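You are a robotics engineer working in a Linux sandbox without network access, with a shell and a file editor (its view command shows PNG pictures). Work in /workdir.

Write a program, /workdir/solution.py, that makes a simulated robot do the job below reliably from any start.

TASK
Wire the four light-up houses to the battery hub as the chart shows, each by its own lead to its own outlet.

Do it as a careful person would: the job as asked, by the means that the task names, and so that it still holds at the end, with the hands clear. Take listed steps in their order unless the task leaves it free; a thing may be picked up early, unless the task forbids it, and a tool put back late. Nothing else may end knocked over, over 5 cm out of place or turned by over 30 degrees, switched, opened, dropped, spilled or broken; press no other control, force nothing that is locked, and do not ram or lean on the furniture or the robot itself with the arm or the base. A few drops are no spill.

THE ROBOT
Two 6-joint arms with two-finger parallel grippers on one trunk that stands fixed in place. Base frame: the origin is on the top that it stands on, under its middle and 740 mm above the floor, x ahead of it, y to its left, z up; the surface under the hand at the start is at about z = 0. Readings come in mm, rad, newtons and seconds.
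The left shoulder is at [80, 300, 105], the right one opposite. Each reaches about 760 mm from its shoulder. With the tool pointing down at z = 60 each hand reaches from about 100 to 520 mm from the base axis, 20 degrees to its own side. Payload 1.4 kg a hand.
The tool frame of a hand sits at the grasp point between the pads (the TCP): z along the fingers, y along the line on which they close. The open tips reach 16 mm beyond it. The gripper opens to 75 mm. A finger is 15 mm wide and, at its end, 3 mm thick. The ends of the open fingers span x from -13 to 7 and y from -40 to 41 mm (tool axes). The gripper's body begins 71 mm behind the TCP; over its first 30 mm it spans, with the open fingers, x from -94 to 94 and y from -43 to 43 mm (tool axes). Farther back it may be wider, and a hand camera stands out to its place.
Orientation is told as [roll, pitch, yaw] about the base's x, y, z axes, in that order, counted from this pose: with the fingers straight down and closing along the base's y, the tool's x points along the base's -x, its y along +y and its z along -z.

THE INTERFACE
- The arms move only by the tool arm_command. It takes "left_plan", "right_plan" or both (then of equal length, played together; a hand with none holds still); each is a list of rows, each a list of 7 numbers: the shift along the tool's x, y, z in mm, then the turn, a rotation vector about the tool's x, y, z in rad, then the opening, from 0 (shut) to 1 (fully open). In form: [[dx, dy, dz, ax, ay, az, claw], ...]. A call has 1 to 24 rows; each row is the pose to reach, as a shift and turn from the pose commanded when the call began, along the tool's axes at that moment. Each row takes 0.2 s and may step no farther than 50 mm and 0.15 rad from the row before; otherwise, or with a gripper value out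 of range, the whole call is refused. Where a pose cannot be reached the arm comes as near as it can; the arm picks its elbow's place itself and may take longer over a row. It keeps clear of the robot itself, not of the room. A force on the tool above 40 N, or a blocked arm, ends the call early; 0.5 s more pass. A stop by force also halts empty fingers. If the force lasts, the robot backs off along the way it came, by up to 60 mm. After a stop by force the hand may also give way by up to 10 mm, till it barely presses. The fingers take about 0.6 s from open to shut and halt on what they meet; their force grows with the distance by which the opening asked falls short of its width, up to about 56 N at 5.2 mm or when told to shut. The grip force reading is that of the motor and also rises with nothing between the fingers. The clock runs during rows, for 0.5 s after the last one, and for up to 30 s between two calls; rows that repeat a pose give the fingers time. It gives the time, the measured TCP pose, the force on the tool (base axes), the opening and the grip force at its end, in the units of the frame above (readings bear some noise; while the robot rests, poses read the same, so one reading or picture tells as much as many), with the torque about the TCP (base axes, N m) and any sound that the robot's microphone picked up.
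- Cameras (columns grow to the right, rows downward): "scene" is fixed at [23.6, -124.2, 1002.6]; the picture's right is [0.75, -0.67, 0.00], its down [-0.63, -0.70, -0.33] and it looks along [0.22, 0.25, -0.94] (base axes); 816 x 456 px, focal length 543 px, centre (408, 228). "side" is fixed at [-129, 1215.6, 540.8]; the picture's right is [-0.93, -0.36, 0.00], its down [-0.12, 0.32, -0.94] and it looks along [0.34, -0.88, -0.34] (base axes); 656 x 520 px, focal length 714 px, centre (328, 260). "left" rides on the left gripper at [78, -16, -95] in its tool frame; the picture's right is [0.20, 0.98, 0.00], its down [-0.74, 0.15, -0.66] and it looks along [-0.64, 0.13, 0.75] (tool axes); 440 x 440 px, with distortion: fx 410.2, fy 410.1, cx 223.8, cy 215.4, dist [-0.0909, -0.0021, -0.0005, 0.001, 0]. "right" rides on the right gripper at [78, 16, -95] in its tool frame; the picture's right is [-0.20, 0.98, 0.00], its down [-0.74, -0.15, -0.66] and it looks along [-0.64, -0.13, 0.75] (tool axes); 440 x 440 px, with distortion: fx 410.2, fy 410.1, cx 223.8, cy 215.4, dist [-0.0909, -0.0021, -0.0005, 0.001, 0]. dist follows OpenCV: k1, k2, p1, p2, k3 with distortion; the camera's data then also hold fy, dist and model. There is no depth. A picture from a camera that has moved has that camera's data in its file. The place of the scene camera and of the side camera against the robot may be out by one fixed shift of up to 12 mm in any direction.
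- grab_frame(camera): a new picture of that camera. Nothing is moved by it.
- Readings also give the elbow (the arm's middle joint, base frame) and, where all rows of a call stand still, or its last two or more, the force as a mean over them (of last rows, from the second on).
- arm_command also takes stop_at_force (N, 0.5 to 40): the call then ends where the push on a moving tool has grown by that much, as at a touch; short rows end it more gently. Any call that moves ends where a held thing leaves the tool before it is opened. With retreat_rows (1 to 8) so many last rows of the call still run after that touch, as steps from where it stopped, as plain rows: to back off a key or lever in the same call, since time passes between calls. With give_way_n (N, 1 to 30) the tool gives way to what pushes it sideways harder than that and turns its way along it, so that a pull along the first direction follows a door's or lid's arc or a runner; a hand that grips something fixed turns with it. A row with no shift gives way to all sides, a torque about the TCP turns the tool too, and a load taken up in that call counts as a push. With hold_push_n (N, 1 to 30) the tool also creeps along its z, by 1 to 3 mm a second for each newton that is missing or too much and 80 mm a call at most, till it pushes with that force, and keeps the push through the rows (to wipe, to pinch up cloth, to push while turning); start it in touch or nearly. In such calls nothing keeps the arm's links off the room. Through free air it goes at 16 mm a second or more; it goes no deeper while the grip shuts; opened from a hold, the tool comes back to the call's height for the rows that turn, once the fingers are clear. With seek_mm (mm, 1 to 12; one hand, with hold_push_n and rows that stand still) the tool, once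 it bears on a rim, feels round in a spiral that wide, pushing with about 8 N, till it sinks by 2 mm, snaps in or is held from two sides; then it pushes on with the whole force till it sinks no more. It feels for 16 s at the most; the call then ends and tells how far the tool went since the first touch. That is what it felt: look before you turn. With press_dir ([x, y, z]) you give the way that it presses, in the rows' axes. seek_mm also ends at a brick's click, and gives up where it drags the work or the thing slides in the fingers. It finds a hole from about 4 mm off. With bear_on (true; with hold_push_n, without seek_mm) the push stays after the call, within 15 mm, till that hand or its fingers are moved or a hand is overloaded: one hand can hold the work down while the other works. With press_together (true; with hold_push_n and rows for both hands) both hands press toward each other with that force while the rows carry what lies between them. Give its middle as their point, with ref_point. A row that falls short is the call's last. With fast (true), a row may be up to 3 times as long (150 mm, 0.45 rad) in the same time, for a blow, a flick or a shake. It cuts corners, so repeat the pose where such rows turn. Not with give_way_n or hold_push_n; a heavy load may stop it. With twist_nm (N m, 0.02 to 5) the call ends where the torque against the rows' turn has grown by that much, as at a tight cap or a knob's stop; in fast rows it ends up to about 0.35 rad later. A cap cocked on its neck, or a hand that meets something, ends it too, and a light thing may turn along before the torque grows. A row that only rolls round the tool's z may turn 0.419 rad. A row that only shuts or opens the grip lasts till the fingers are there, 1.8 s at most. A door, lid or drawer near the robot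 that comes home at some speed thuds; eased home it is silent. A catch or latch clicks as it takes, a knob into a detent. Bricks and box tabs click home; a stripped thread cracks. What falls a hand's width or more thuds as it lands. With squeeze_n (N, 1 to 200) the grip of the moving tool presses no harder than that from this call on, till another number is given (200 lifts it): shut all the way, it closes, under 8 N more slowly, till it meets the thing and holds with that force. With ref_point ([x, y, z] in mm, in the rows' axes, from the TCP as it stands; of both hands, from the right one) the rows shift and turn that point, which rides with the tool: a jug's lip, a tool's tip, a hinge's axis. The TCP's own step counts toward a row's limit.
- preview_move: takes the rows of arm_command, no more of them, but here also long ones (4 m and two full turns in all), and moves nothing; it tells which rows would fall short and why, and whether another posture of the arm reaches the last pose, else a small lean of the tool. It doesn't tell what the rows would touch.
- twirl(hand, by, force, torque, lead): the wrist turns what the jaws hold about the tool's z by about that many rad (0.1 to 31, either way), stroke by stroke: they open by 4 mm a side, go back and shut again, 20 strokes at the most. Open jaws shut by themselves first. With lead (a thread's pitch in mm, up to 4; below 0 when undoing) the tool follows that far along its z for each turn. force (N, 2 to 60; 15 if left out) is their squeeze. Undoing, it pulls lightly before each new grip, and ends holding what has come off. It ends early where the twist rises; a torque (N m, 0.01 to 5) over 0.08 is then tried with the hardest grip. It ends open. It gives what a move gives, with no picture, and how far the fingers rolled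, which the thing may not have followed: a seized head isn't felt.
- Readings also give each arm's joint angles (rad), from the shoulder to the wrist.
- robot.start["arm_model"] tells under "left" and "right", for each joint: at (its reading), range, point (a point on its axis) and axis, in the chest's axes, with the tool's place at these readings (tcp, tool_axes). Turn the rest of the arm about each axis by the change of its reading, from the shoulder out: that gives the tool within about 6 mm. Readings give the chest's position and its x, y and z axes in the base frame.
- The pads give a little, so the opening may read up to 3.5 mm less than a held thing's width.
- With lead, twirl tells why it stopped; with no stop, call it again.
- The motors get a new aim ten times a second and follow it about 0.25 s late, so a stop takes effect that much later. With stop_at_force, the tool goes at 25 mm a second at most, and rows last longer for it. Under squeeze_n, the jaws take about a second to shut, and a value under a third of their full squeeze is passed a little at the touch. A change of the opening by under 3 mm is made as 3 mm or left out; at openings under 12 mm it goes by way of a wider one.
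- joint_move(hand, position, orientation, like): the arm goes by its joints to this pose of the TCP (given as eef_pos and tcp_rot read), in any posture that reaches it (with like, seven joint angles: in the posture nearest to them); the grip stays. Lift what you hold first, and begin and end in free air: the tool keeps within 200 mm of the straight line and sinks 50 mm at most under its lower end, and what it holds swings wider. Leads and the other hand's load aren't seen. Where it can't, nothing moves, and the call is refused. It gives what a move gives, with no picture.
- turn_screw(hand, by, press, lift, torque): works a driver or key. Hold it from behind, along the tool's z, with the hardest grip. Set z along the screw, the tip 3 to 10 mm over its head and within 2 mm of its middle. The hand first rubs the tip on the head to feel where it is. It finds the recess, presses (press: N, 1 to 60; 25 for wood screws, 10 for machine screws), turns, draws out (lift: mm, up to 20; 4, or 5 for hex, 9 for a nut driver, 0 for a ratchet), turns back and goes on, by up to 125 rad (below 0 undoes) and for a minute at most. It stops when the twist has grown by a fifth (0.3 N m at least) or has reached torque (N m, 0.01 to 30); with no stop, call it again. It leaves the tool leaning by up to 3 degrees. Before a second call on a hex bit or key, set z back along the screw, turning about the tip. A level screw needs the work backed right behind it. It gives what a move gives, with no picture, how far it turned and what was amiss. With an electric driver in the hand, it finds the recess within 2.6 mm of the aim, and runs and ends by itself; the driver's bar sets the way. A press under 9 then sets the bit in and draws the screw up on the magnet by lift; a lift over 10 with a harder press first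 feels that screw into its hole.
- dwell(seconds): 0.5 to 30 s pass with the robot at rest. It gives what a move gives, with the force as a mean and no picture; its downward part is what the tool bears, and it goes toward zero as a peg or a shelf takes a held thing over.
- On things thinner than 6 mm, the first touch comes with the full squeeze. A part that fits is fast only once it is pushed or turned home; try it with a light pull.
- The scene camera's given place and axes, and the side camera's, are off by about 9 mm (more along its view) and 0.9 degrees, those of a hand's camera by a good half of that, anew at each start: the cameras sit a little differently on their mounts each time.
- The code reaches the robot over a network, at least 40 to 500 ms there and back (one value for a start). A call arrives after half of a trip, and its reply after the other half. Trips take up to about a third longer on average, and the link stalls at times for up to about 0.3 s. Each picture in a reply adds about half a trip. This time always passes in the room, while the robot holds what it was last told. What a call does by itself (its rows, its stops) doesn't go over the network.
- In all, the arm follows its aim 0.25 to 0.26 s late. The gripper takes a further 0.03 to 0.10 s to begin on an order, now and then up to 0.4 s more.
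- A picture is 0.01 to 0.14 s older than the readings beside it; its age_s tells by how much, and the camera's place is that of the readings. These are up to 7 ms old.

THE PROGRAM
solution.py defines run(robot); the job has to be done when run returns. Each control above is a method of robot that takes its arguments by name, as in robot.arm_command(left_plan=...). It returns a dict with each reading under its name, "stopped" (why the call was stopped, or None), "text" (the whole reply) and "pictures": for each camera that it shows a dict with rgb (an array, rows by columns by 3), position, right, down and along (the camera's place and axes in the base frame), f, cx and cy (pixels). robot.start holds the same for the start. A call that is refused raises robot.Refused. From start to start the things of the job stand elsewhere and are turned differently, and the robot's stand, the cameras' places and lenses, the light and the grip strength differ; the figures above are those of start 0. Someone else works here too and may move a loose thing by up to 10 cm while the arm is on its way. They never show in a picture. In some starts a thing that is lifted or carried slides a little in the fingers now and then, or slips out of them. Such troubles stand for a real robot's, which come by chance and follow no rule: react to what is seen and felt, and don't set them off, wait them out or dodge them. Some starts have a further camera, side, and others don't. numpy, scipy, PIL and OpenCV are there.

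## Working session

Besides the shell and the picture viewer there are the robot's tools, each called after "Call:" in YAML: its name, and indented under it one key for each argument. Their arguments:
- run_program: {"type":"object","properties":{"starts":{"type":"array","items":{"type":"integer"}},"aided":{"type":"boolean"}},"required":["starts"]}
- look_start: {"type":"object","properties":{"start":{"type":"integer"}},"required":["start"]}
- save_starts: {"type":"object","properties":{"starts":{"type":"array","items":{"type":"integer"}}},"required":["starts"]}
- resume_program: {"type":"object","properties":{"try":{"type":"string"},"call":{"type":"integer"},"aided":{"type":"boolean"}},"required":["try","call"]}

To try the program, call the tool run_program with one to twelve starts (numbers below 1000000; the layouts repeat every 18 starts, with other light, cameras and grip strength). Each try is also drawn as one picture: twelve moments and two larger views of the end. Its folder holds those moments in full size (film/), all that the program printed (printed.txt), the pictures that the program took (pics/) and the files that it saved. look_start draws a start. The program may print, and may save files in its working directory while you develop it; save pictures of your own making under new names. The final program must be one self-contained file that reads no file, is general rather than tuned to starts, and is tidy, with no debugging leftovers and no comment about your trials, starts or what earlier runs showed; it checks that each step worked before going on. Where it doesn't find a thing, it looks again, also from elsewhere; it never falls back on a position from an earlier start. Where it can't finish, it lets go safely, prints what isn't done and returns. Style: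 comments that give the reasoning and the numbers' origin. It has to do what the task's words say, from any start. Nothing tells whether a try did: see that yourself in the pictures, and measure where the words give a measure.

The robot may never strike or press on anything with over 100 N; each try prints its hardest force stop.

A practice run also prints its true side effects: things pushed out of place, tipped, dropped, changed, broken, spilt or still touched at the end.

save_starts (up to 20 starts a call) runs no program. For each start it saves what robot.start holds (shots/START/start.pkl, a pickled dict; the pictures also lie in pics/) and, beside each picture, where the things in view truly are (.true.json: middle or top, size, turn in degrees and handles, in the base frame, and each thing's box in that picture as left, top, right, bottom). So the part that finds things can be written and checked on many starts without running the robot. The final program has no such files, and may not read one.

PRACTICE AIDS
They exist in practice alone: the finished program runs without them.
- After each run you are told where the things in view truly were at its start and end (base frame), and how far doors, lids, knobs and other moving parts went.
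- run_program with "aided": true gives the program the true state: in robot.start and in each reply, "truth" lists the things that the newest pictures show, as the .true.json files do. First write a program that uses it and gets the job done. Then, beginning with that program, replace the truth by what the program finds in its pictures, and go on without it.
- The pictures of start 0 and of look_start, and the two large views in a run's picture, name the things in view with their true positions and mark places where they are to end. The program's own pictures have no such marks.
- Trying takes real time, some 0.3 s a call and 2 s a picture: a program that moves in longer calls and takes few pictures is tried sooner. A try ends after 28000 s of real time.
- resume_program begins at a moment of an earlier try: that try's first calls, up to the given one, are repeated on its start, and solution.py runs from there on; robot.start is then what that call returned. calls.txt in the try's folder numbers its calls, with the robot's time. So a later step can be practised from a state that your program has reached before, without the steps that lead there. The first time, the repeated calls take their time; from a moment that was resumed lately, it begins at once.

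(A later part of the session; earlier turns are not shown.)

Call:
run_program:
  starts: [70,71,72,73,74,75,76,77,78,79]

```text
start 70: the program ran to its end; ended at 1480 s after 886 calls; force stops 0; side effects: none; picture: runs/033_start70/film.png
truly, at the start (base frame, mm): yellow lead middle [290.0, -161.0, 3.0]; yellow plug middle [185.0, -57.0, 8.0], turned -122.0 degrees; yellow plug middle [230.0, -43.0, 8.0], turned -122.0 degrees; white lead middle [302.0, 275.0, 2.0]; white plug middle [316.0, 126.0, 8.0], turned -54.0 degrees; white plug middle [345.0, 163.0, 8.0], turned -63.0 degrees; red lead middle [287.0, -201.0, 4.0]; red plug middle [321.0, -59.0, 8.0], turned -104.0 degrees; red plug middle [358.0, -89.0, 8.0], turned -121.0 degrees; blue lead middle [229.0, 335.0, 2.0]; blue plug middle [213.0, 189.0, 8.0], turned -91.0 degrees; blue plug middle [256.0, 206.0, 8.0], turned -94.0 degrees; tall turned pedestal middle [405.0, -355.0, 36.0], turned 0.0 degrees; lamp post middle [490.0, -348.0, 41.0], turned 0.0 degrees; short turned pedestal middle [330.0, -365.0, 26.0], turned 0.0 degrees; gold deer middle [410.0, -442.0, 28.0], turned -95.0 degrees
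truly, at the end (base frame, mm): yellow lead middle [334.0, 201.0, 11.0]; yellow plug middle [411.0, 400.0, 32.0], turned 61.0 degrees; yellow plug middle [411.0, 60.0, 32.0], turned 31.0 degrees; white lead middle [319.0, 109.0, 12.0]; white plug middle [411.0, -20.0, 32.0], turned -161.0 degrees; white plug middle [411.0, 300.0, 32.0], turned -129.0 degrees; red lead middle [323.0, 72.0, 16.0]; red plug middle [411.0, -60.0, 32.0], turned 83.0 degrees; red plug middle [411.0, 200.0, 32.0], turned 2.0 degrees; blue lead middle [333.0, -42.0, 15.0]; blue plug middle [411.0, 20.0, 32.0], turned -110.0 degrees; blue plug middle [411.0, -210.0, 32.0], turned 154.0 degrees; checked village house middle [250.0, -532.0, 53.0], turned -91.0 degrees; gingham village house middle [322.0, -532.0, 53.0], turned -94.0 degrees; snow roof middle [252.0, -395.0, 24.0], turned -87.0 degrees; short turned pedestal middle [330.0, -442.0, 26.0], turned 0.0 degrees
blue lead: outlet 2 to the house at y = -210
red lead: outlet 4 to the house at y = 201
white lead: outlet 3 to the house at y = 302
yellow lead: outlet 1 to the house at y = 403
setback: the white plug is no longer where it was
setback: the red plug is no longer where it was
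setback: the red plug is not held well: the fingers are 19.2 mm apart
setback: the red plug needs another grip
setback: the red plug is not held well: the fingers are 19.6 mm apart
setback on the way to a look: the left arm was held up: row 7 (row 7: the arm would meet the robot's body; short by 11.0 mm and 0.017 rad)
setback: the red plug is no longer where it was
setback: the red plug is not held well: the fingers are 19.2 mm apart
setback: the red plug is no longer where it was
setback: the blue plug is no longer where it was
setback: the blue plug is no longer where it was
setback: the blue plug is no longer where it was
setback: the blue cord is not where it seemed to be
setback: the blue plug is no longer where it was
setback: the blue plug is no longer where it was
setback: the blue plug is no longer where it was
setback: the red lead lies over its own plug
setback: the red plug is not held well: the fingers are 19.6 mm apart
setback: the red plug is not held well: the fingers are 18.9 mm apart
all eight plugs are home

start 71: the program ran to its end; ended at 1066 s after 663 calls; force stops 0; side effects: none; picture: runs/033_start71/film.png
truly, at the start (base frame, mm): yellow lead middle [274.0, -184.0, 2.0]; yellow plug middle [203.0, -54.0, 8.0], turned 37.0 degrees; yellow plug middle [250.0, -54.0, 8.0], turned 52.0 degrees; white lead middle [340.0, 306.0, 2.0]; white plug middle [314.0, 161.0, 8.0], turned -106.0 degrees; white plug middle [358.0, 175.0, 8.0], turned -89.0 degrees; red lead middle [248.0, -226.0, 4.0]; red plug middle [308.0, -94.0, 8.0], turned -126.0 degrees; red plug middle [342.0, -129.0, 8.0], turned -139.0 degrees; blue lead middle [266.0, 190.0, 2.0]; blue plug middle [241.0, 49.0, 8.0], turned -110.0 degrees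; blue plug middle [287.0, 56.0, 8.0], turned -114.0 degrees; tall turned pedestal middle [405.0, -355.0, 36.0], turned 0.0 degrees; lamp post middle [490.0, -348.0, 41.0], turned 0.0 degrees; short turned pedestal middle [330.0, -365.0, 26.0], turned 0.0 degrees; gold deer middle [410.0, -442.0, 28.0], turned -95.0 degrees
truly, at the end (base frame, mm): yellow lead middle [309.0, 226.0, 11.0]; yellow plug middle [411.0, 400.0, 32.0], turned 43.0 degrees; yellow plug middle [411.0, 60.0, 32.0], turned -80.0 degrees; white lead middle [304.0, 138.0, 11.0]; white plug middle [411.0, -20.0, 32.0], turned 153.0 degrees; white plug middle [411.0, 300.0, 32.0], turned 131.0 degrees; red lead middle [290.0, 70.0, 11.0]; red plug middle [411.0, 200.0, 32.0], turned 53.0 degrees; red plug middle [411.0, -60.0, 32.0], turned -33.0 degrees; blue lead middle [373.0, -99.0, 12.0]; blue plug middle [411.0, -210.0, 32.0], turned 134.0 degrees; blue plug middle [411.0, 20.0, 32.0], turned -63.0 degrees; checked village house middle [250.0, -532.0, 53.0], turned -91.0 degrees; gingham village house middle [322.0, -532.0, 53.0], turned -94.0 degrees; snow roof middle [252.0, -395.0, 24.0], turned -87.0 degrees; short turned pedestal middle [330.0, -442.0, 26.0], turned 0.0 degrees
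blue lead: outlet 2 to the house at y = -207
red lead: outlet 4 to the house at y = 200
white lead: outlet 3 to the house at y = 302
yellow lead: outlet 1 to the house at y = 402
setback: the red plug is no longer where it was
setback: the red lead lies over its own plug
setback: the blue plug needs another grip
setback: the blue plug is no longer where it was
setback: the blue plug is no longer where it was
setback: the blue plug is no longer where it was
setback: the fingers do not get down by the blue lead
all eight plugs are home

start 72: the program ran to its end; ended at 1493 s after 1002 calls; force stops 0; side effects: none; picture: runs/033_start72/film.png
truly, at the start (base frame, mm): yellow lead middle [343.0, -20.0, 4.0]; yellow plug middle [265.0, 111.0, 8.0], turned 140.0 degrees; yellow plug middle [318.0, 104.0, 8.0], turned -110.0 degrees; white lead middle [290.0, 341.0, 2.0]; white plug middle [333.0, 200.0, 8.0], turned -78.0 degrees; white plug middle [366.0, 233.0, 8.0], turned -62.0 degrees; red lead middle [363.0, -56.0, 3.0]; red plug middle [356.0, 86.0, 8.0], turned -89.0 degrees; red plug middle [398.0, 75.0, 8.0], turned 49.0 degrees; blue lead middle [162.0, 408.0, 2.0]; blue plug middle [210.0, 269.0, 8.0], turned -66.0 degrees; blue plug middle [242.0, 303.0, 8.0], turned -69.0 degrees; tall turned pedestal middle [405.0, -255.0, 36.0], turned 0.0 degrees; gold deer middle [410.0, -342.0, 28.0], turned -95.0 degrees; short turned pedestal middle [330.0, -265.0, 26.0], turned 0.0 degrees; short turned pedestal middle [330.0, -342.0, 26.0], turned 0.0 degrees
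truly, at the end (base frame, mm): yellow lead middle [351.0, 301.0, 25.0]; yellow plug middle [411.0, 160.0, 32.0], turned 90.0 degrees; yellow plug middle [411.0, 500.0, 32.0], turned 90.0 degrees; white lead middle [318.0, 255.0, 16.0]; white plug middle [411.0, 80.0, 32.0], turned 90.0 degrees; white plug middle [411.0, 400.0, 32.0], turned -130.0 degrees; red lead middle [353.0, 184.0, 24.0]; red plug middle [411.0, 40.0, 32.0], turned 90.0 degrees; red plug middle [411.0, 300.0, 32.0], turned -90.0 degrees; blue lead middle [293.0, 30.0, 12.0]; blue plug middle [411.0, -110.0, 32.0], turned -108.0 degrees; blue plug middle [411.0, 120.0, 32.0], turned -127.0 degrees; checked village house middle [250.0, -432.0, 53.0], turned -91.0 degrees; gingham village house middle [322.0, -432.0, 53.0], turned -94.0 degrees; short turned pedestal middle [330.0, -342.0, 26.0], turned 0.0 degrees; snow roof middle [252.0, -295.0, 24.0], turned -87.0 degrees
blue lead: outlet 2 to the house at y = -109
red lead: outlet 4 to the house at y = 303
white lead: outlet 3 to the house at y = 404
yellow lead: outlet 1 to the house at y = 505
setback: the blue plug needs another grip
setback: the left arm was held up: row 4 (row 4: the arm would meet the robot's body; short by 6.0 mm and 0.0 rad)
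setback: the red plug is no longer where it was
setback: another cord hangs on the red plug
setback: the white plug is no longer where it was
setback: the yellow plug is no longer where it was
setback: the yellow plug is not held well: the fingers are 18.7 mm apart
setback: the yellow plug is no longer where it was
setback on the way to a look: the left arm was held up: row 5 (row 5: the arm would meet the robot's body; short by 4.0 mm and 0.017 rad)
setback on the way to a look: the left arm was held up: row 4 (row 4: the arm would meet the robot's body; short by 8.0 mm and 0.087 rad)
setback: the yellow plug is not held well: the fingers are 18.3 mm apart
setback: the red plug is no longer where it was
setback: the red plug is no longer where it was
setback: the red plug is no longer where it was
setback: another cord hangs on the red plug
setback: the red plug needs another grip
setback: the red plug is not held well: the fingers are 18.7 mm apart
setback: another cord hangs on the red plug
all eight plugs are home

start 73: the program ran to its end; ended at 2073 s after 1345 calls; force stops 0; side effects: none; picture: runs/033_start73/film.png
truly, at the start (base frame, mm): yellow lead middle [330.0, -153.0, 3.0]; yellow plug middle [220.0, -53.0, 8.0], turned -140.0 degrees; yellow plug middle [265.0, -42.0, 8.0], turned -96.0 degrees; white lead middle [382.0, 233.0, 2.0]; white plug middle [316.0, 113.0, 8.0], turned -127.0 degrees; white plug middle [360.0, 99.0, 8.0], turned -140.0 degrees; red lead middle [363.0, -141.0, 4.0]; red plug middle [357.0, 6.0, 8.0], turned -167.0 degrees; red plug middle [396.0, -14.0, 8.0], turned -171.0 degrees; blue lead middle [212.0, 220.0, 2.0]; blue plug middle [153.0, 85.0, 8.0], turned -108.0 degrees; blue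 plug middle [200.0, 89.0, 8.0], turned -111.0 degrees; tall turned pedestal middle [405.0, -355.0, 36.0], turned 0.0 degrees; lamp post middle [490.0, -348.0, 41.0], turned 0.0 degrees; short turned pedestal middle [330.0, -365.0, 26.0], turned 0.0 degrees; gold deer middle [410.0, -442.0, 28.0], turned -95.0 degrees
truly, at the end (base frame, mm): yellow lead middle [332.0, 215.0, 16.0]; yellow plug middle [411.0, 400.0, 32.0], turned 22.0 degrees; yellow plug middle [411.0, 60.0, 32.0], turned -96.0 degrees; white lead middle [356.0, 122.0, 18.0]; white plug middle [411.0, 300.0, 32.0], turned 101.0 degrees; white plug middle [411.0, -20.0, 32.0], turned 87.0 degrees; red lead middle [343.0, 74.0, 22.0]; red plug middle [411.0, 200.0, 32.0], turned -136.0 degrees; red plug middle [411.0, -60.0, 32.0], turned 1.0 degrees; blue lead middle [321.0, -54.0, 13.0]; blue plug middle [411.0, -210.0, 32.0], turned 132.0 degrees; blue plug middle [410.0, 20.0, 33.0], turned 6.0 degrees; checked village house middle [250.0, -532.0, 53.0], turned -91.0 degrees; gingham village house middle [322.0, -532.0, 53.0], turned -94.0 degrees; snow roof middle [252.0, -395.0, 24.0], turned -87.0 degrees; short turned pedestal middle [330.0, -442.0, 26.0], turned 0.0 degrees
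blue lead: outlet 2 to the house at y = -201
red lead: outlet 4 to the house at y = 208
white lead: outlet 3 to the house at y = 309
yellow lead: outlet 1 to the house at y = 409
setback: the red plug needs another grip
setback: a cord holds the left hand back
setback: a cord holds the left hand back
setback: the red plug is no longer where it was
setback: the red lead lies over its own plug
setback: the red plug is no longer where it was
setback: a cord holds the left hand back
setback: another cord hangs on the red plug
setback: another cord hangs on the red plug
setback: the red cord is not where it seemed to be
setback: another cord hangs on the red plug
setback: the fingers do not get down by the red lead
setback: there is no room for the fingers by the red plug
setback: there is no room for the fingers by the red plug
setback: the fingers do not get down by the red lead
setback: the fingers do not get down by the red lead
setback: there is no room for the fingers by the red plug
setback: the fingers do not get down by the red lead
setback: the blue plug is no longer where it was
setback: another cord hangs on the red plug
setback: another cord hangs on the red plug
setback: the red lead lies over its own plug
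setback: another cord hangs on the red plug
setback: the fingers do not get down by the red lead
all eight plugs are home

start 74: the program ran to its end; ended at 967 s after 626 calls; force stops 0; side effects: none; picture: runs/033_start74/film.png
truly, at the start (base frame, mm): yellow lead middle [158.0, -63.0, 2.0]; yellow plug middle [178.0, 84.0, 8.0], turned -109.0 degrees; yellow plug middle [215.0, 56.0, 8.0], turned -88.0 degrees; white lead middle [370.0, 280.0, 3.0]; white plug middle [306.0, 155.0, 8.0], turned -119.0 degrees; white plug middle [352.0, 148.0, 8.0], turned -108.0 degrees; red lead middle [298.0, -97.0, 2.0]; red plug middle [326.0, 48.0, 8.0], turned -104.0 degrees; red plug middle [363.0, 18.0, 8.0], turned -120.0 degrees; blue lead middle [372.0, 378.0, 2.0]; blue plug middle [340.0, 234.0, 8.0], turned -99.0 degrees; blue plug middle [385.0, 247.0, 8.0], turned -102.0 degrees; tall turned pedestal middle [405.0, -305.0, 36.0], turned 0.0 degrees; short turned pedestal middle [330.0, -315.0, 26.0], turned 0.0 degrees; lamp post middle [490.0, -298.0, 41.0], turned 0.0 degrees; gold deer middle [410.0, -392.0, 28.0], turned -95.0 degrees
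truly, at the end (base frame, mm): yellow lead middle [307.0, 275.0, 11.0]; yellow plug middle [411.0, 449.0, 32.0], turned 68.0 degrees; yellow plug middle [411.0, 110.0, 32.0], turned 24.0 degrees; white lead middle [325.0, 154.0, 14.0]; white plug middle [411.0, 30.0, 32.0], turned 133.0 degrees; white plug middle [411.0, 349.0, 31.0], turned -156.0 degrees; red lead middle [303.0, 108.0, 18.0]; red plug middle [411.0, 250.0, 32.0], turned -90.0 degrees; red plug middle [411.0, -10.0, 33.0], turned 168.0 degrees; blue lead middle [322.0, -27.0, 13.0]; blue plug middle [411.0, 70.0, 32.0], turned -126.0 degrees; blue plug middle [411.0, -159.0, 32.0], turned 92.0 degrees; checked village house middle [250.0, -482.0, 53.0], turned -91.0 degrees; gingham village house middle [322.0, -482.0, 53.0], turned -94.0 degrees; short turned pedestal middle [330.0, -392.0, 26.0], turned 0.0 degrees; snow roof middle [252.0, -345.0, 24.0], turned -87.0 degrees
blue lead: outlet 2 to the house at y = -165
red lead: outlet 4 to the house at y = 246
white lead: outlet 3 to the house at y = 347
yellow lead: outlet 1 to the house at y = 448
setback: the blue plug is no longer where it was
setback: the white plug is no longer where it was
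setback: the red plug needs another grip
setback: the red plug is no longer where it was
setback: a pose is out of reach
all eight plugs are home

start 75: the program ran to its end; ended at 1007 s after 567 calls; force stops 0; side effects: none; picture: runs/033_start75/film.png
truly, at the start (base frame, mm): yellow lead middle [180.0, -104.0, 2.0]; yellow plug middle [237.0, 32.0, 8.0], turned -125.0 degrees; yellow plug middle [267.0, -5.0, 8.0], turned -103.0 degrees; white lead middle [312.0, 206.0, 3.0]; white plug middle [315.0, 62.0, 8.0], turned -82.0 degrees; white plug middle [356.0, 84.0, 8.0], turned -73.0 degrees; red lead middle [361.0, -146.0, 2.0]; red plug middle [322.0, -3.0, 8.0], turned -77.0 degrees; red plug middle [367.0, -14.0, 8.0], turned -93.0 degrees; blue lead middle [283.0, 344.0, 2.0]; blue plug middle [244.0, 201.0, 8.0], turned -100.0 degrees; blue plug middle [290.0, 212.0, 8.0], turned -116.0 degrees; tall turned pedestal middle [405.0, -355.0, 36.0], turned 0.0 degrees; lamp post middle [490.0, -348.0, 41.0], turned 0.0 degrees; short turned pedestal middle [330.0, -365.0, 26.0], turned 0.0 degrees; gold deer middle [410.0, -442.0, 28.0], turned -95.0 degrees
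truly, at the end (base frame, mm): yellow lead middle [331.0, 211.0, 15.0]; yellow plug middle [411.0, 60.0, 32.0], turned 79.0 degrees; yellow plug middle [411.0, 400.0, 32.0], turned 64.0 degrees; white lead middle [312.0, 161.0, 11.0]; white plug middle [411.0, -20.0, 32.0], turned -90.0 degrees; white plug middle [411.0, 300.0, 32.0], turned -169.0 degrees; red lead middle [302.0, 38.0, 13.0]; red plug middle [411.0, 200.0, 32.0], turned 42.0 degrees; red plug middle [411.0, -60.0, 32.0], turned 90.0 degrees; blue lead middle [322.0, -38.0, 11.0]; blue plug middle [411.0, -210.0, 32.0], turned 114.0 degrees; blue plug middle [411.0, 20.0, 32.0], turned -112.0 degrees; checked village house middle [250.0, -532.0, 53.0], turned -91.0 degrees; gingham village house middle [322.0, -532.0, 53.0], turned -94.0 degrees; snow roof middle [252.0, -395.0, 24.0], turned -87.0 degrees; short turned pedestal middle [330.0, -442.0, 26.0], turned 0.0 degrees
blue lead: outlet 2 to the house at y = -207
red lead: outlet 4 to the house at y = 203
white lead: outlet 3 to the house at y = 304
yellow lead: outlet 1 to the house at y = 404
setback: the blue plug is no longer where it was
setback: the yellow plug is no longer where it was
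setback: the yellow plug needs another grip
setback: the yellow plug needs another grip
setback: the red plug is no longer where it was
setback: the red plug is no longer where it was
all eight plugs are home

start 76: the program ran to its end; ended at 1491 s after 1028 calls; force stops 0; side effects: none; picture: runs/033_start76/film.png
truly, at the start (base frame, mm): yellow lead middle [315.0, -165.0, 3.0]; yellow plug middle [220.0, -53.0, 8.0], turned -49.0 degrees; yellow plug middle [265.0, -43.0, 8.0], turned -62.0 degrees; white lead middle [287.0, 194.0, 2.0]; white plug middle [233.0, 57.0, 8.0], turned -117.0 degrees; white plug middle [279.0, 63.0, 8.0], turned -100.0 degrees; red lead middle [358.0, -71.0, 2.0]; red plug middle [348.0, 76.0, 8.0], turned -109.0 degrees; red plug middle [390.0, 57.0, 8.0], turned -75.0 degrees; blue lead middle [257.0, 361.0, 2.0]; blue plug middle [209.0, 222.0, 8.0], turned -104.0 degrees; blue plug middle [255.0, 229.0, 8.0], turned -107.0 degrees; tall turned pedestal middle [405.0, -355.0, 36.0], turned 0.0 degrees; lamp post middle [490.0, -348.0, 41.0], turned 0.0 degrees; short turned pedestal middle [330.0, -365.0, 26.0], turned 0.0 degrees; gold deer middle [410.0, -442.0, 28.0], turned -95.0 degrees
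truly, at the end (base frame, mm): yellow lead middle [313.0, 221.0, 9.0]; yellow plug middle [411.0, 400.0, 32.0], turned 28.0 degrees; yellow plug middle [411.0, 60.0, 32.0], turned -80.0 degrees; white lead middle [339.0, 156.0, 15.0]; white plug middle [411.0, -20.0, 32.0], turned -124.0 degrees; white plug middle [411.0, 300.0, 32.0], turned 140.0 degrees; red lead middle [319.0, 70.0, 11.0]; red plug middle [411.0, -60.0, 32.0], turned -77.0 degrees; red plug middle [411.0, 200.0, 32.0], turned 55.0 degrees; blue lead middle [329.0, -108.0, 19.0]; blue plug middle [411.0, 20.0, 32.0], turned -117.0 degrees; blue plug middle [411.0, -210.0, 31.0], turned 25.0 degrees; checked village house middle [250.0, -532.0, 53.0], turned -91.0 degrees; gingham village house middle [322.0, -532.0, 53.0], turned -94.0 degrees; snow roof middle [252.0, -395.0, 24.0], turned -87.0 degrees; short turned pedestal middle [330.0, -442.0, 26.0], turned 0.0 degrees
blue lead: outlet 2 to the house at y = -209
red lead: outlet 4 to the house at y = 200
white lead: outlet 3 to the house at y = 301
yellow lead: outlet 1 to the house at y = 401
setback: the white plug is no longer where it was
setback: the white plug is no longer where it was
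setback: the fingers do not get down by the white lead
setback: the red plug is no longer where it was
setback: the blue plug is no longer where it was
setback: the blue plug is no longer where it was
setback: the blue plug is no longer where it was
setback: the blue cord is not where it seemed to be
setback: a cord holds the left hand back
setback: the blue plug is no longer where it was
setback: the fingers do not get down by the blue lead
setback: the blue lead lies over its own plug
setback: the fingers do not get down by the blue lead
setback: the blue lead lies over its own plug
setback: the blue lead lies over its own plug
setback: the blue cord is not where it seemed to be
setback: the blue lead lies over its own plug
setback: the fingers do not get down by the blue lead
setback: the blue lead lies over its own plug
setback: the fingers do not get down by the blue lead
setback: the blue lead lies over its own plug
setback: the blue lead lies over its own plug
setback: the fingers missed the blue cord
setback: the blue lead lies over its own plug
all eight plugs are home

start 77: the program ran to its end; ended at 983 s after 665 calls; force stops 0; side effects: none; picture: runs/033_start77/film.png
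truly, at the start (base frame, mm): yellow lead middle [283.0, -59.0, 2.0]; yellow plug middle [321.0, 83.0, 8.0], turned -117.0 degrees; yellow plug middle [355.0, 51.0, 8.0], turned -95.0 degrees; white lead middle [350.0, 310.0, 2.0]; white plug middle [308.0, 169.0, 8.0], turned -112.0 degrees; white plug middle [354.0, 178.0, 8.0], turned -95.0 degrees; red lead middle [348.0, -256.0, 2.0]; red plug middle [335.0, -119.0, 8.0], turned -96.0 degrees; red plug middle [381.0, -130.0, 8.0], turned -89.0 degrees; blue lead middle [236.0, 222.0, 2.0]; blue plug middle [151.0, 101.0, 8.0], turned -120.0 degrees; blue plug middle [198.0, 96.0, 8.0], turned -123.0 degrees; tall turned pedestal middle [405.0, -355.0, 36.0], turned 0.0 degrees; lamp post middle [490.0, -348.0, 41.0], turned 0.0 degrees; short turned pedestal middle [330.0, -365.0, 26.0], turned 0.0 degrees; gold deer middle [410.0, -442.0, 28.0], turned -95.0 degrees
truly, at the end (base frame, mm): yellow lead middle [322.0, 219.0, 17.0]; yellow plug middle [411.0, 60.0, 32.0], turned -69.0 degrees; yellow plug middle [411.0, 400.0, 32.0], turned 35.0 degrees; white lead middle [309.0, 147.0, 14.0]; white plug middle [411.0, -20.0, 32.0], turned -116.0 degrees; white plug middle [411.0, 300.0, 32.0], turned 171.0 degrees; red lead middle [322.0, 113.0, 23.0]; red plug middle [411.0, 200.0, 32.0], turned 27.0 degrees; red plug middle [411.0, -60.0, 32.0], turned -85.0 degrees; blue lead middle [317.0, -41.0, 12.0]; blue plug middle [411.0, -210.0, 32.0], turned 115.0 degrees; blue plug middle [411.0, 20.0, 32.0], turned 28.0 degrees; checked village house middle [250.0, -532.0, 53.0], turned -91.0 degrees; gingham village house middle [322.0, -532.0, 53.0], turned -94.0 degrees; snow roof middle [252.0, -395.0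, 24.0], turned -87.0 degrees; short turned pedestal middle [330.0, -442.0, 26.0], turned 0.0 degrees
blue lead: outlet 2 to the house at y = -206
red lead: outlet 4 to the house at y = 206
white lead: outlet 3 to the house at y = 306
yellow lead: outlet 1 to the house at y = 407
setback: the yellow plug is no longer where it was
setback: the yellow plug is not held well: the fingers are 19.1 mm apart
setback: the yellow plug needs another grip
setback: the yellow lead lies over its own plug
setback: the blue plug is no longer where it was
setback: a cord holds the right hand back
all eight plugs are home

start 78: the program ran to its end; ended at 1013 s after 613 calls; force stops 0; side effects: none; picture: runs/033_start78/film.png
truly, at the start (base frame, mm): yellow lead middle [313.0, -120.0, 3.0]; yellow plug middle [333.0, 23.0, 8.0], turned -68.0 degrees; yellow plug middle [374.0, 0.0, 8.0], turned 24.0 degrees; white lead middle [388.0, 266.0, 2.0]; white plug middle [338.0, 137.0, 8.0], turned -118.0 degrees; white plug middle [384.0, 131.0, 8.0], turned -125.0 degrees; red lead middle [366.0, -199.0, 2.0]; red plug middle [322.0, -58.0, 8.0], turned 89.0 degrees; red plug middle [368.0, -67.0, 8.0], turned -89.0 degrees; blue lead middle [217.0, 313.0, 2.0]; blue plug middle [250.0, 169.0, 8.0], turned -72.0 degrees; blue plug middle [286.0, 200.0, 8.0], turned -74.0 degrees; tall turned pedestal middle [405.0, -355.0, 36.0], turned 0.0 degrees; lamp post middle [490.0, -348.0, 41.0], turned 0.0 degrees; short turned pedestal middle [330.0, -365.0, 26.0], turned 0.0 degrees; gold deer middle [410.0, -442.0, 28.0], turned -95.0 degrees
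truly, at the end (base frame, mm): yellow lead middle [325.0, 232.0, 19.0]; yellow plug middle [411.0, 60.0, 32.0], turned -66.0 degrees; yellow plug middle [411.0, 400.0, 32.0], turned 78.0 degrees; white lead middle [344.0, 169.0, 13.0]; white plug middle [411.0, 300.0, 32.0], turned -127.0 degrees; white plug middle [411.0, -20.0, 32.0], turned 146.0 degrees; red lead middle [291.0, 62.0, 10.0]; red plug middle [411.0, 200.0, 32.0], turned 47.0 degrees; red plug middle [411.0, -60.0, 32.0], turned -66.0 degrees; blue lead middle [309.0, -94.0, 12.0]; blue plug middle [411.0, 20.0, 32.0], turned -130.0 degrees; blue plug middle [411.0, -210.0, 32.0], turned 152.0 degrees; checked village house middle [250.0, -532.0, 53.0], turned -91.0 degrees; gingham village house middle [322.0, -532.0, 53.0], turned -94.0 degrees; snow roof middle [252.0, -395.0, 24.0], turned -87.0 degrees; short turned pedestal middle [330.0, -442.0, 26.0], turned 0.0 degrees
blue lead: outlet 2 to the house at y = -211
red lead: outlet 4 to the house at y = 199
white lead: outlet 3 to the house at y = 299
yellow lead: outlet 1 to the house at y = 399
setback: the yellow plug is no longer where it was
setback: the red plug is no longer where it was
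setback: the blue lead lies over its own plug
setback: the blue plug is no longer where it was
all eight plugs are home

start 79: the program ran to its end; ended at 934 s after 647 calls; force stops 0; side effects: none; picture: runs/033_start79/film.png
truly, at the start (base frame, mm): yellow lead middle [233.0, -113.0, 2.0]; yellow plug middle [209.0, 33.0, 8.0], turned -93.0 degrees; yellow plug middle [253.0, 17.0, 8.0], turned -71.0 degrees; white lead middle [353.0, 255.0, 2.0]; white plug middle [353.0, 108.0, 8.0], turned -95.0 degrees; white plug middle [394.0, 130.0, 8.0], turned -79.0 degrees; red lead middle [371.0, -164.0, 2.0]; red plug middle [351.0, -18.0, 8.0], turned -85.0 degrees; red plug middle [395.0, -34.0, 8.0], turned -101.0 degrees; blue lead middle [262.0, 298.0, 2.0]; blue plug middle [247.0, 151.0, 8.0], turned -91.0 degrees; blue plug middle [290.0, 169.0, 8.0], turned -94.0 degrees; tall turned pedestal middle [405.0, -355.0, 36.0], turned 0.0 degrees; lamp post middle [490.0, -348.0, 41.0], turned 0.0 degrees; short turned pedestal middle [330.0, -365.0, 26.0], turned 0.0 degrees; gold deer middle [410.0, -442.0, 28.0], turned -95.0 degrees
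truly, at the end (base frame, mm): yellow lead middle [309.0, 226.0, 10.0]; yellow plug middle [411.0, 400.0, 32.0], turned 31.0 degrees; yellow plug middle [411.0, 60.0, 32.0], turned -79.0 degrees; white lead middle [383.0, 145.0, 23.0]; white plug middle [411.0, 300.0, 32.0], turned -93.0 degrees; white plug middle [411.0, -20.0, 32.0], turned -91.0 degrees; red lead middle [318.0, 70.0, 10.0]; red plug middle [411.0, -60.0, 32.0], turned 30.0 degrees; red plug middle [409.0, 200.0, 31.0], turned 31.0 degrees; blue lead middle [332.0, -112.0, 11.0]; blue plug middle [411.0, 20.0, 32.0], turned 100.0 degrees; blue plug middle [411.0, -210.0, 32.0], turned -177.0 degrees; checked village house middle [250.0, -532.0, 53.0], turned -91.0 degrees; gingham village house middle [322.0, -532.0, 53.0], turned -94.0 degrees; snow roof middle [252.0, -395.0, 24.0], turned -87.0 degrees; short turned pedestal middle [330.0, -442.0, 26.0], turned 0.0 degrees
blue lead: outlet 2 to the house at y = -207
red lead: outlet 4 to the house at y = 204
white lead: outlet 3 to the house at y = 304
yellow lead: outlet 1 to the house at y = 405
setback: the red plug is no longer where it was
all eight plugs are home
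```

```bash
cd /workdir && cp -r parts old/parts_033; grep -n "inspect red its" runs/033_start79/log.txt | cut -c1-130; echo; tail -n 32 runs/033_start79/log.txt | cut -c1-130; echo; grep "inspect blue outlet" runs/033_start73/log.txt | cut -c1-130
```

```text
419:  744 v169   inspect red its house [-1.   0.2 -0.4] [1.1 0.1 0.9] support 0.89 89 inside 1.0
517:  889 v211   inspect red its house [-2.3  0.  -0.3] [1.5 0.7 0.8] support 0.99 86 inside 1.0
520:  892 v212   inspect red its house [-1.7  0.3 -0.5] [3.1 -0.5  1.6] support 0.99 92 inside 1.0
522:  894 v213   inspect red its house [-1.4  0.4 -0.7] [0.3 -1.6  0.2] support 0.96 103 inside 1.0
525:  895 v214   inspect red its house [-1.6  0.3 -0.7] [0.9 -1.2  0.5] support 0.84 100 inside 0.99
534:  905 v218   inspect red its house [-1.2  0.4 -0.5] [1.3 -0.4  0.5] support 0.98 95 inside 1.0
537:  908 v219   inspect red its house [-1.8  0.2 -0.5] [2.1 0.7 0.8] support 1.0 83 inside 1.0
540:  910 v220   inspect red its house [-1.3  0.3 -0.4] [1.7 -0.2  0.4] support 0.93 91 inside 1.0
542:  912 v221   inspect red its house [-1.   0.3 -0.6] [1.4 -1.1 -0.1] support 0.92 101 inside 1.0
545:  914 v222   inspect red its house [-1.5  0.3 -0.5] [0.5 -0.8  0.5] support 0.92 101 inside 0.99
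554:  924 v226   inspect red its house [-1.   0.4 -0.4] [1.7 -0.2  0.4] support 0.99 97 inside 1.0
557:  926 v227   inspect red its house [-1.6  0.1 -0.6] [2.4 0.7 0.8] support 0.96 84 inside 1.0

  905 v218     sight [421.6 204.7  -0.5] [0.2 -0.3  1. ] 0.98 171
  905 v218   inspect red its house [-1.2  0.4 -0.5] [1.3 -0.4  0.5] support 0.98 95 inside 1.0
  908 v218   travel left 1 legs to [381. 204. 138] miss [-0.3  0.3 -0.8]
  908 v219     sight [420.6 205.1  -0.3] [-0.   0.5  0.8] 0.97 154
  908 v219   inspect red its house [-1.8  0.2 -0.5] [2.1 0.7 0.8] support 1.0 83 inside 1.0
  910 v219   travel left 1 legs to [384. 204.  87] miss [-1.3 -0.5  0.3]
  910 v220     sight [421.5 204.5  -0.8] [0.1 -0.2  1. ] 0.98 168
  910 v220   inspect red its house [-1.3  0.3 -0.4] [1.7 -0.2  0.4] support 0.93 91 inside 1.0
  912 v221     sight [421.2 204.9  -1.6] [0.3 -0.1  0.9] 0.97 183
  912 v221   inspect red its house [-1.   0.3 -0.6] [1.4 -1.1 -0.1] support 0.92 101 inside 1.0
  912 v221    down 19 0 miss [1.1 -0.7 -1.2] [-0.3 -0.4 -0.5]
  914 v222     sight [420.8 205.9  -1.4] [0.1 0.2 1.1] 0.94 171
  914 v222   inspect red its house [-1.5  0.3 -0.5] [0.5 -0.8  0.5] support 0.92 101 inside 0.99
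  914 v222    down 0 0 miss [0.8 -0.7  0.4] [-0.7 -0.2 -0.1]
  916 v223     hold [1.3 -0.   0.4] [-1.7 -1.3 -0.6] w 14.4 known 0.91 best 0.95 90
  916 v224     sight [421.  206.1  -1.2] [0.2 0.2 1.4] 0.91 147
  916 v224    tip [8.2  0.2 -0. ] [-0.2 -2.1 -0.7]
  919 v224    pushed 30
  919 v225     sight [421.9 206.6  -0.4] [0.2 0.  1.5] 0.92 147
  919 v225    tip [8.4  0.2 -0.1] [0.2 -0.4 -0.2]
  924 v226     sight [421.7 204.5  -0.4] [0.2 -0.3  1.1] 0.98 171
  924 v226   inspect red its house [-1.   0.4 -0.4] [1.7 -0.2  0.4] support 0.99 97 inside 1.0
  926 v226   travel left 1 legs to [381. 204. 138] miss [0.2 1.9 0.1]
  926 v227     sight [420.5 205.5  -0.5] [0.  0.4 0.8] 0.97 153
  926 v227   inspect red its house [-1.6  0.1 -0.6] [2.4 0.7 0.8] support 0.96 84 inside 1.0
  929 v227   travel left 1 legs to [380. 305. 138] miss [-1.6  0.8 -0.1]
  929 v228     sight [420.1 305.9   0.4] [0.1 0.2 0.9] 0.99 154
  929 v228   inspect white its house [0.2 -0.1 -0.3] [1.  0.5 0.8] support 1.0 82 inside 1.0
  931 v228   travel left 1 legs to [379. 406. 138] miss [-0.3  2.2  1.2]
  931 v229     sight [419.1 406.8   0.5] [0.3 0.2 0.8] 1.0 155
  931 v229   inspect yellow its house [0.  -0.  -0.3] [2.1 0.3 1. ] support 1.0 83 inside 1.0
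  934 v229   travel left 1 legs to [250. 470. 200] miss [-2.3  1.   0.8]

 1499 v330   inspect blue outlet 2 [-0.  -0.1  0.3] [0.3  0.  -0.2] support 1.0 97 inside 1.0
 2007 v458   inspect blue outlet 2 [-0.1 -0.5  0.4] [-0.8  0.9  1. ] support 1.0 75 inside 1.0
 2060 v475   inspect blue outlet 2 [-0.2 -0.2  0.1] [-0.5  0.4  0.6] support 1.0 85 inside 1.0
```

```bash
cd /workdir && ls && wc -l parts/* && ls runs | tail -15
```

```text
dev
old
parts
pics
runs
shots
solution.py
start0
    90 parts/a_head.py
   304 parts/b_view.py
   191 parts/c_shapes.py
   204 parts/d_find.py
   288 parts/e_arm.py
   348 parts/f_room.py
   156 parts/g_survey.py
   664 parts/h_job.py
  2245 total
032_start65
032_start66
032_start67
032_start68
032_start69
033_start70
033_start71
033_start72
033_start73
033_start74
033_start75
033_start76
033_start77
033_start78
033_start79
```

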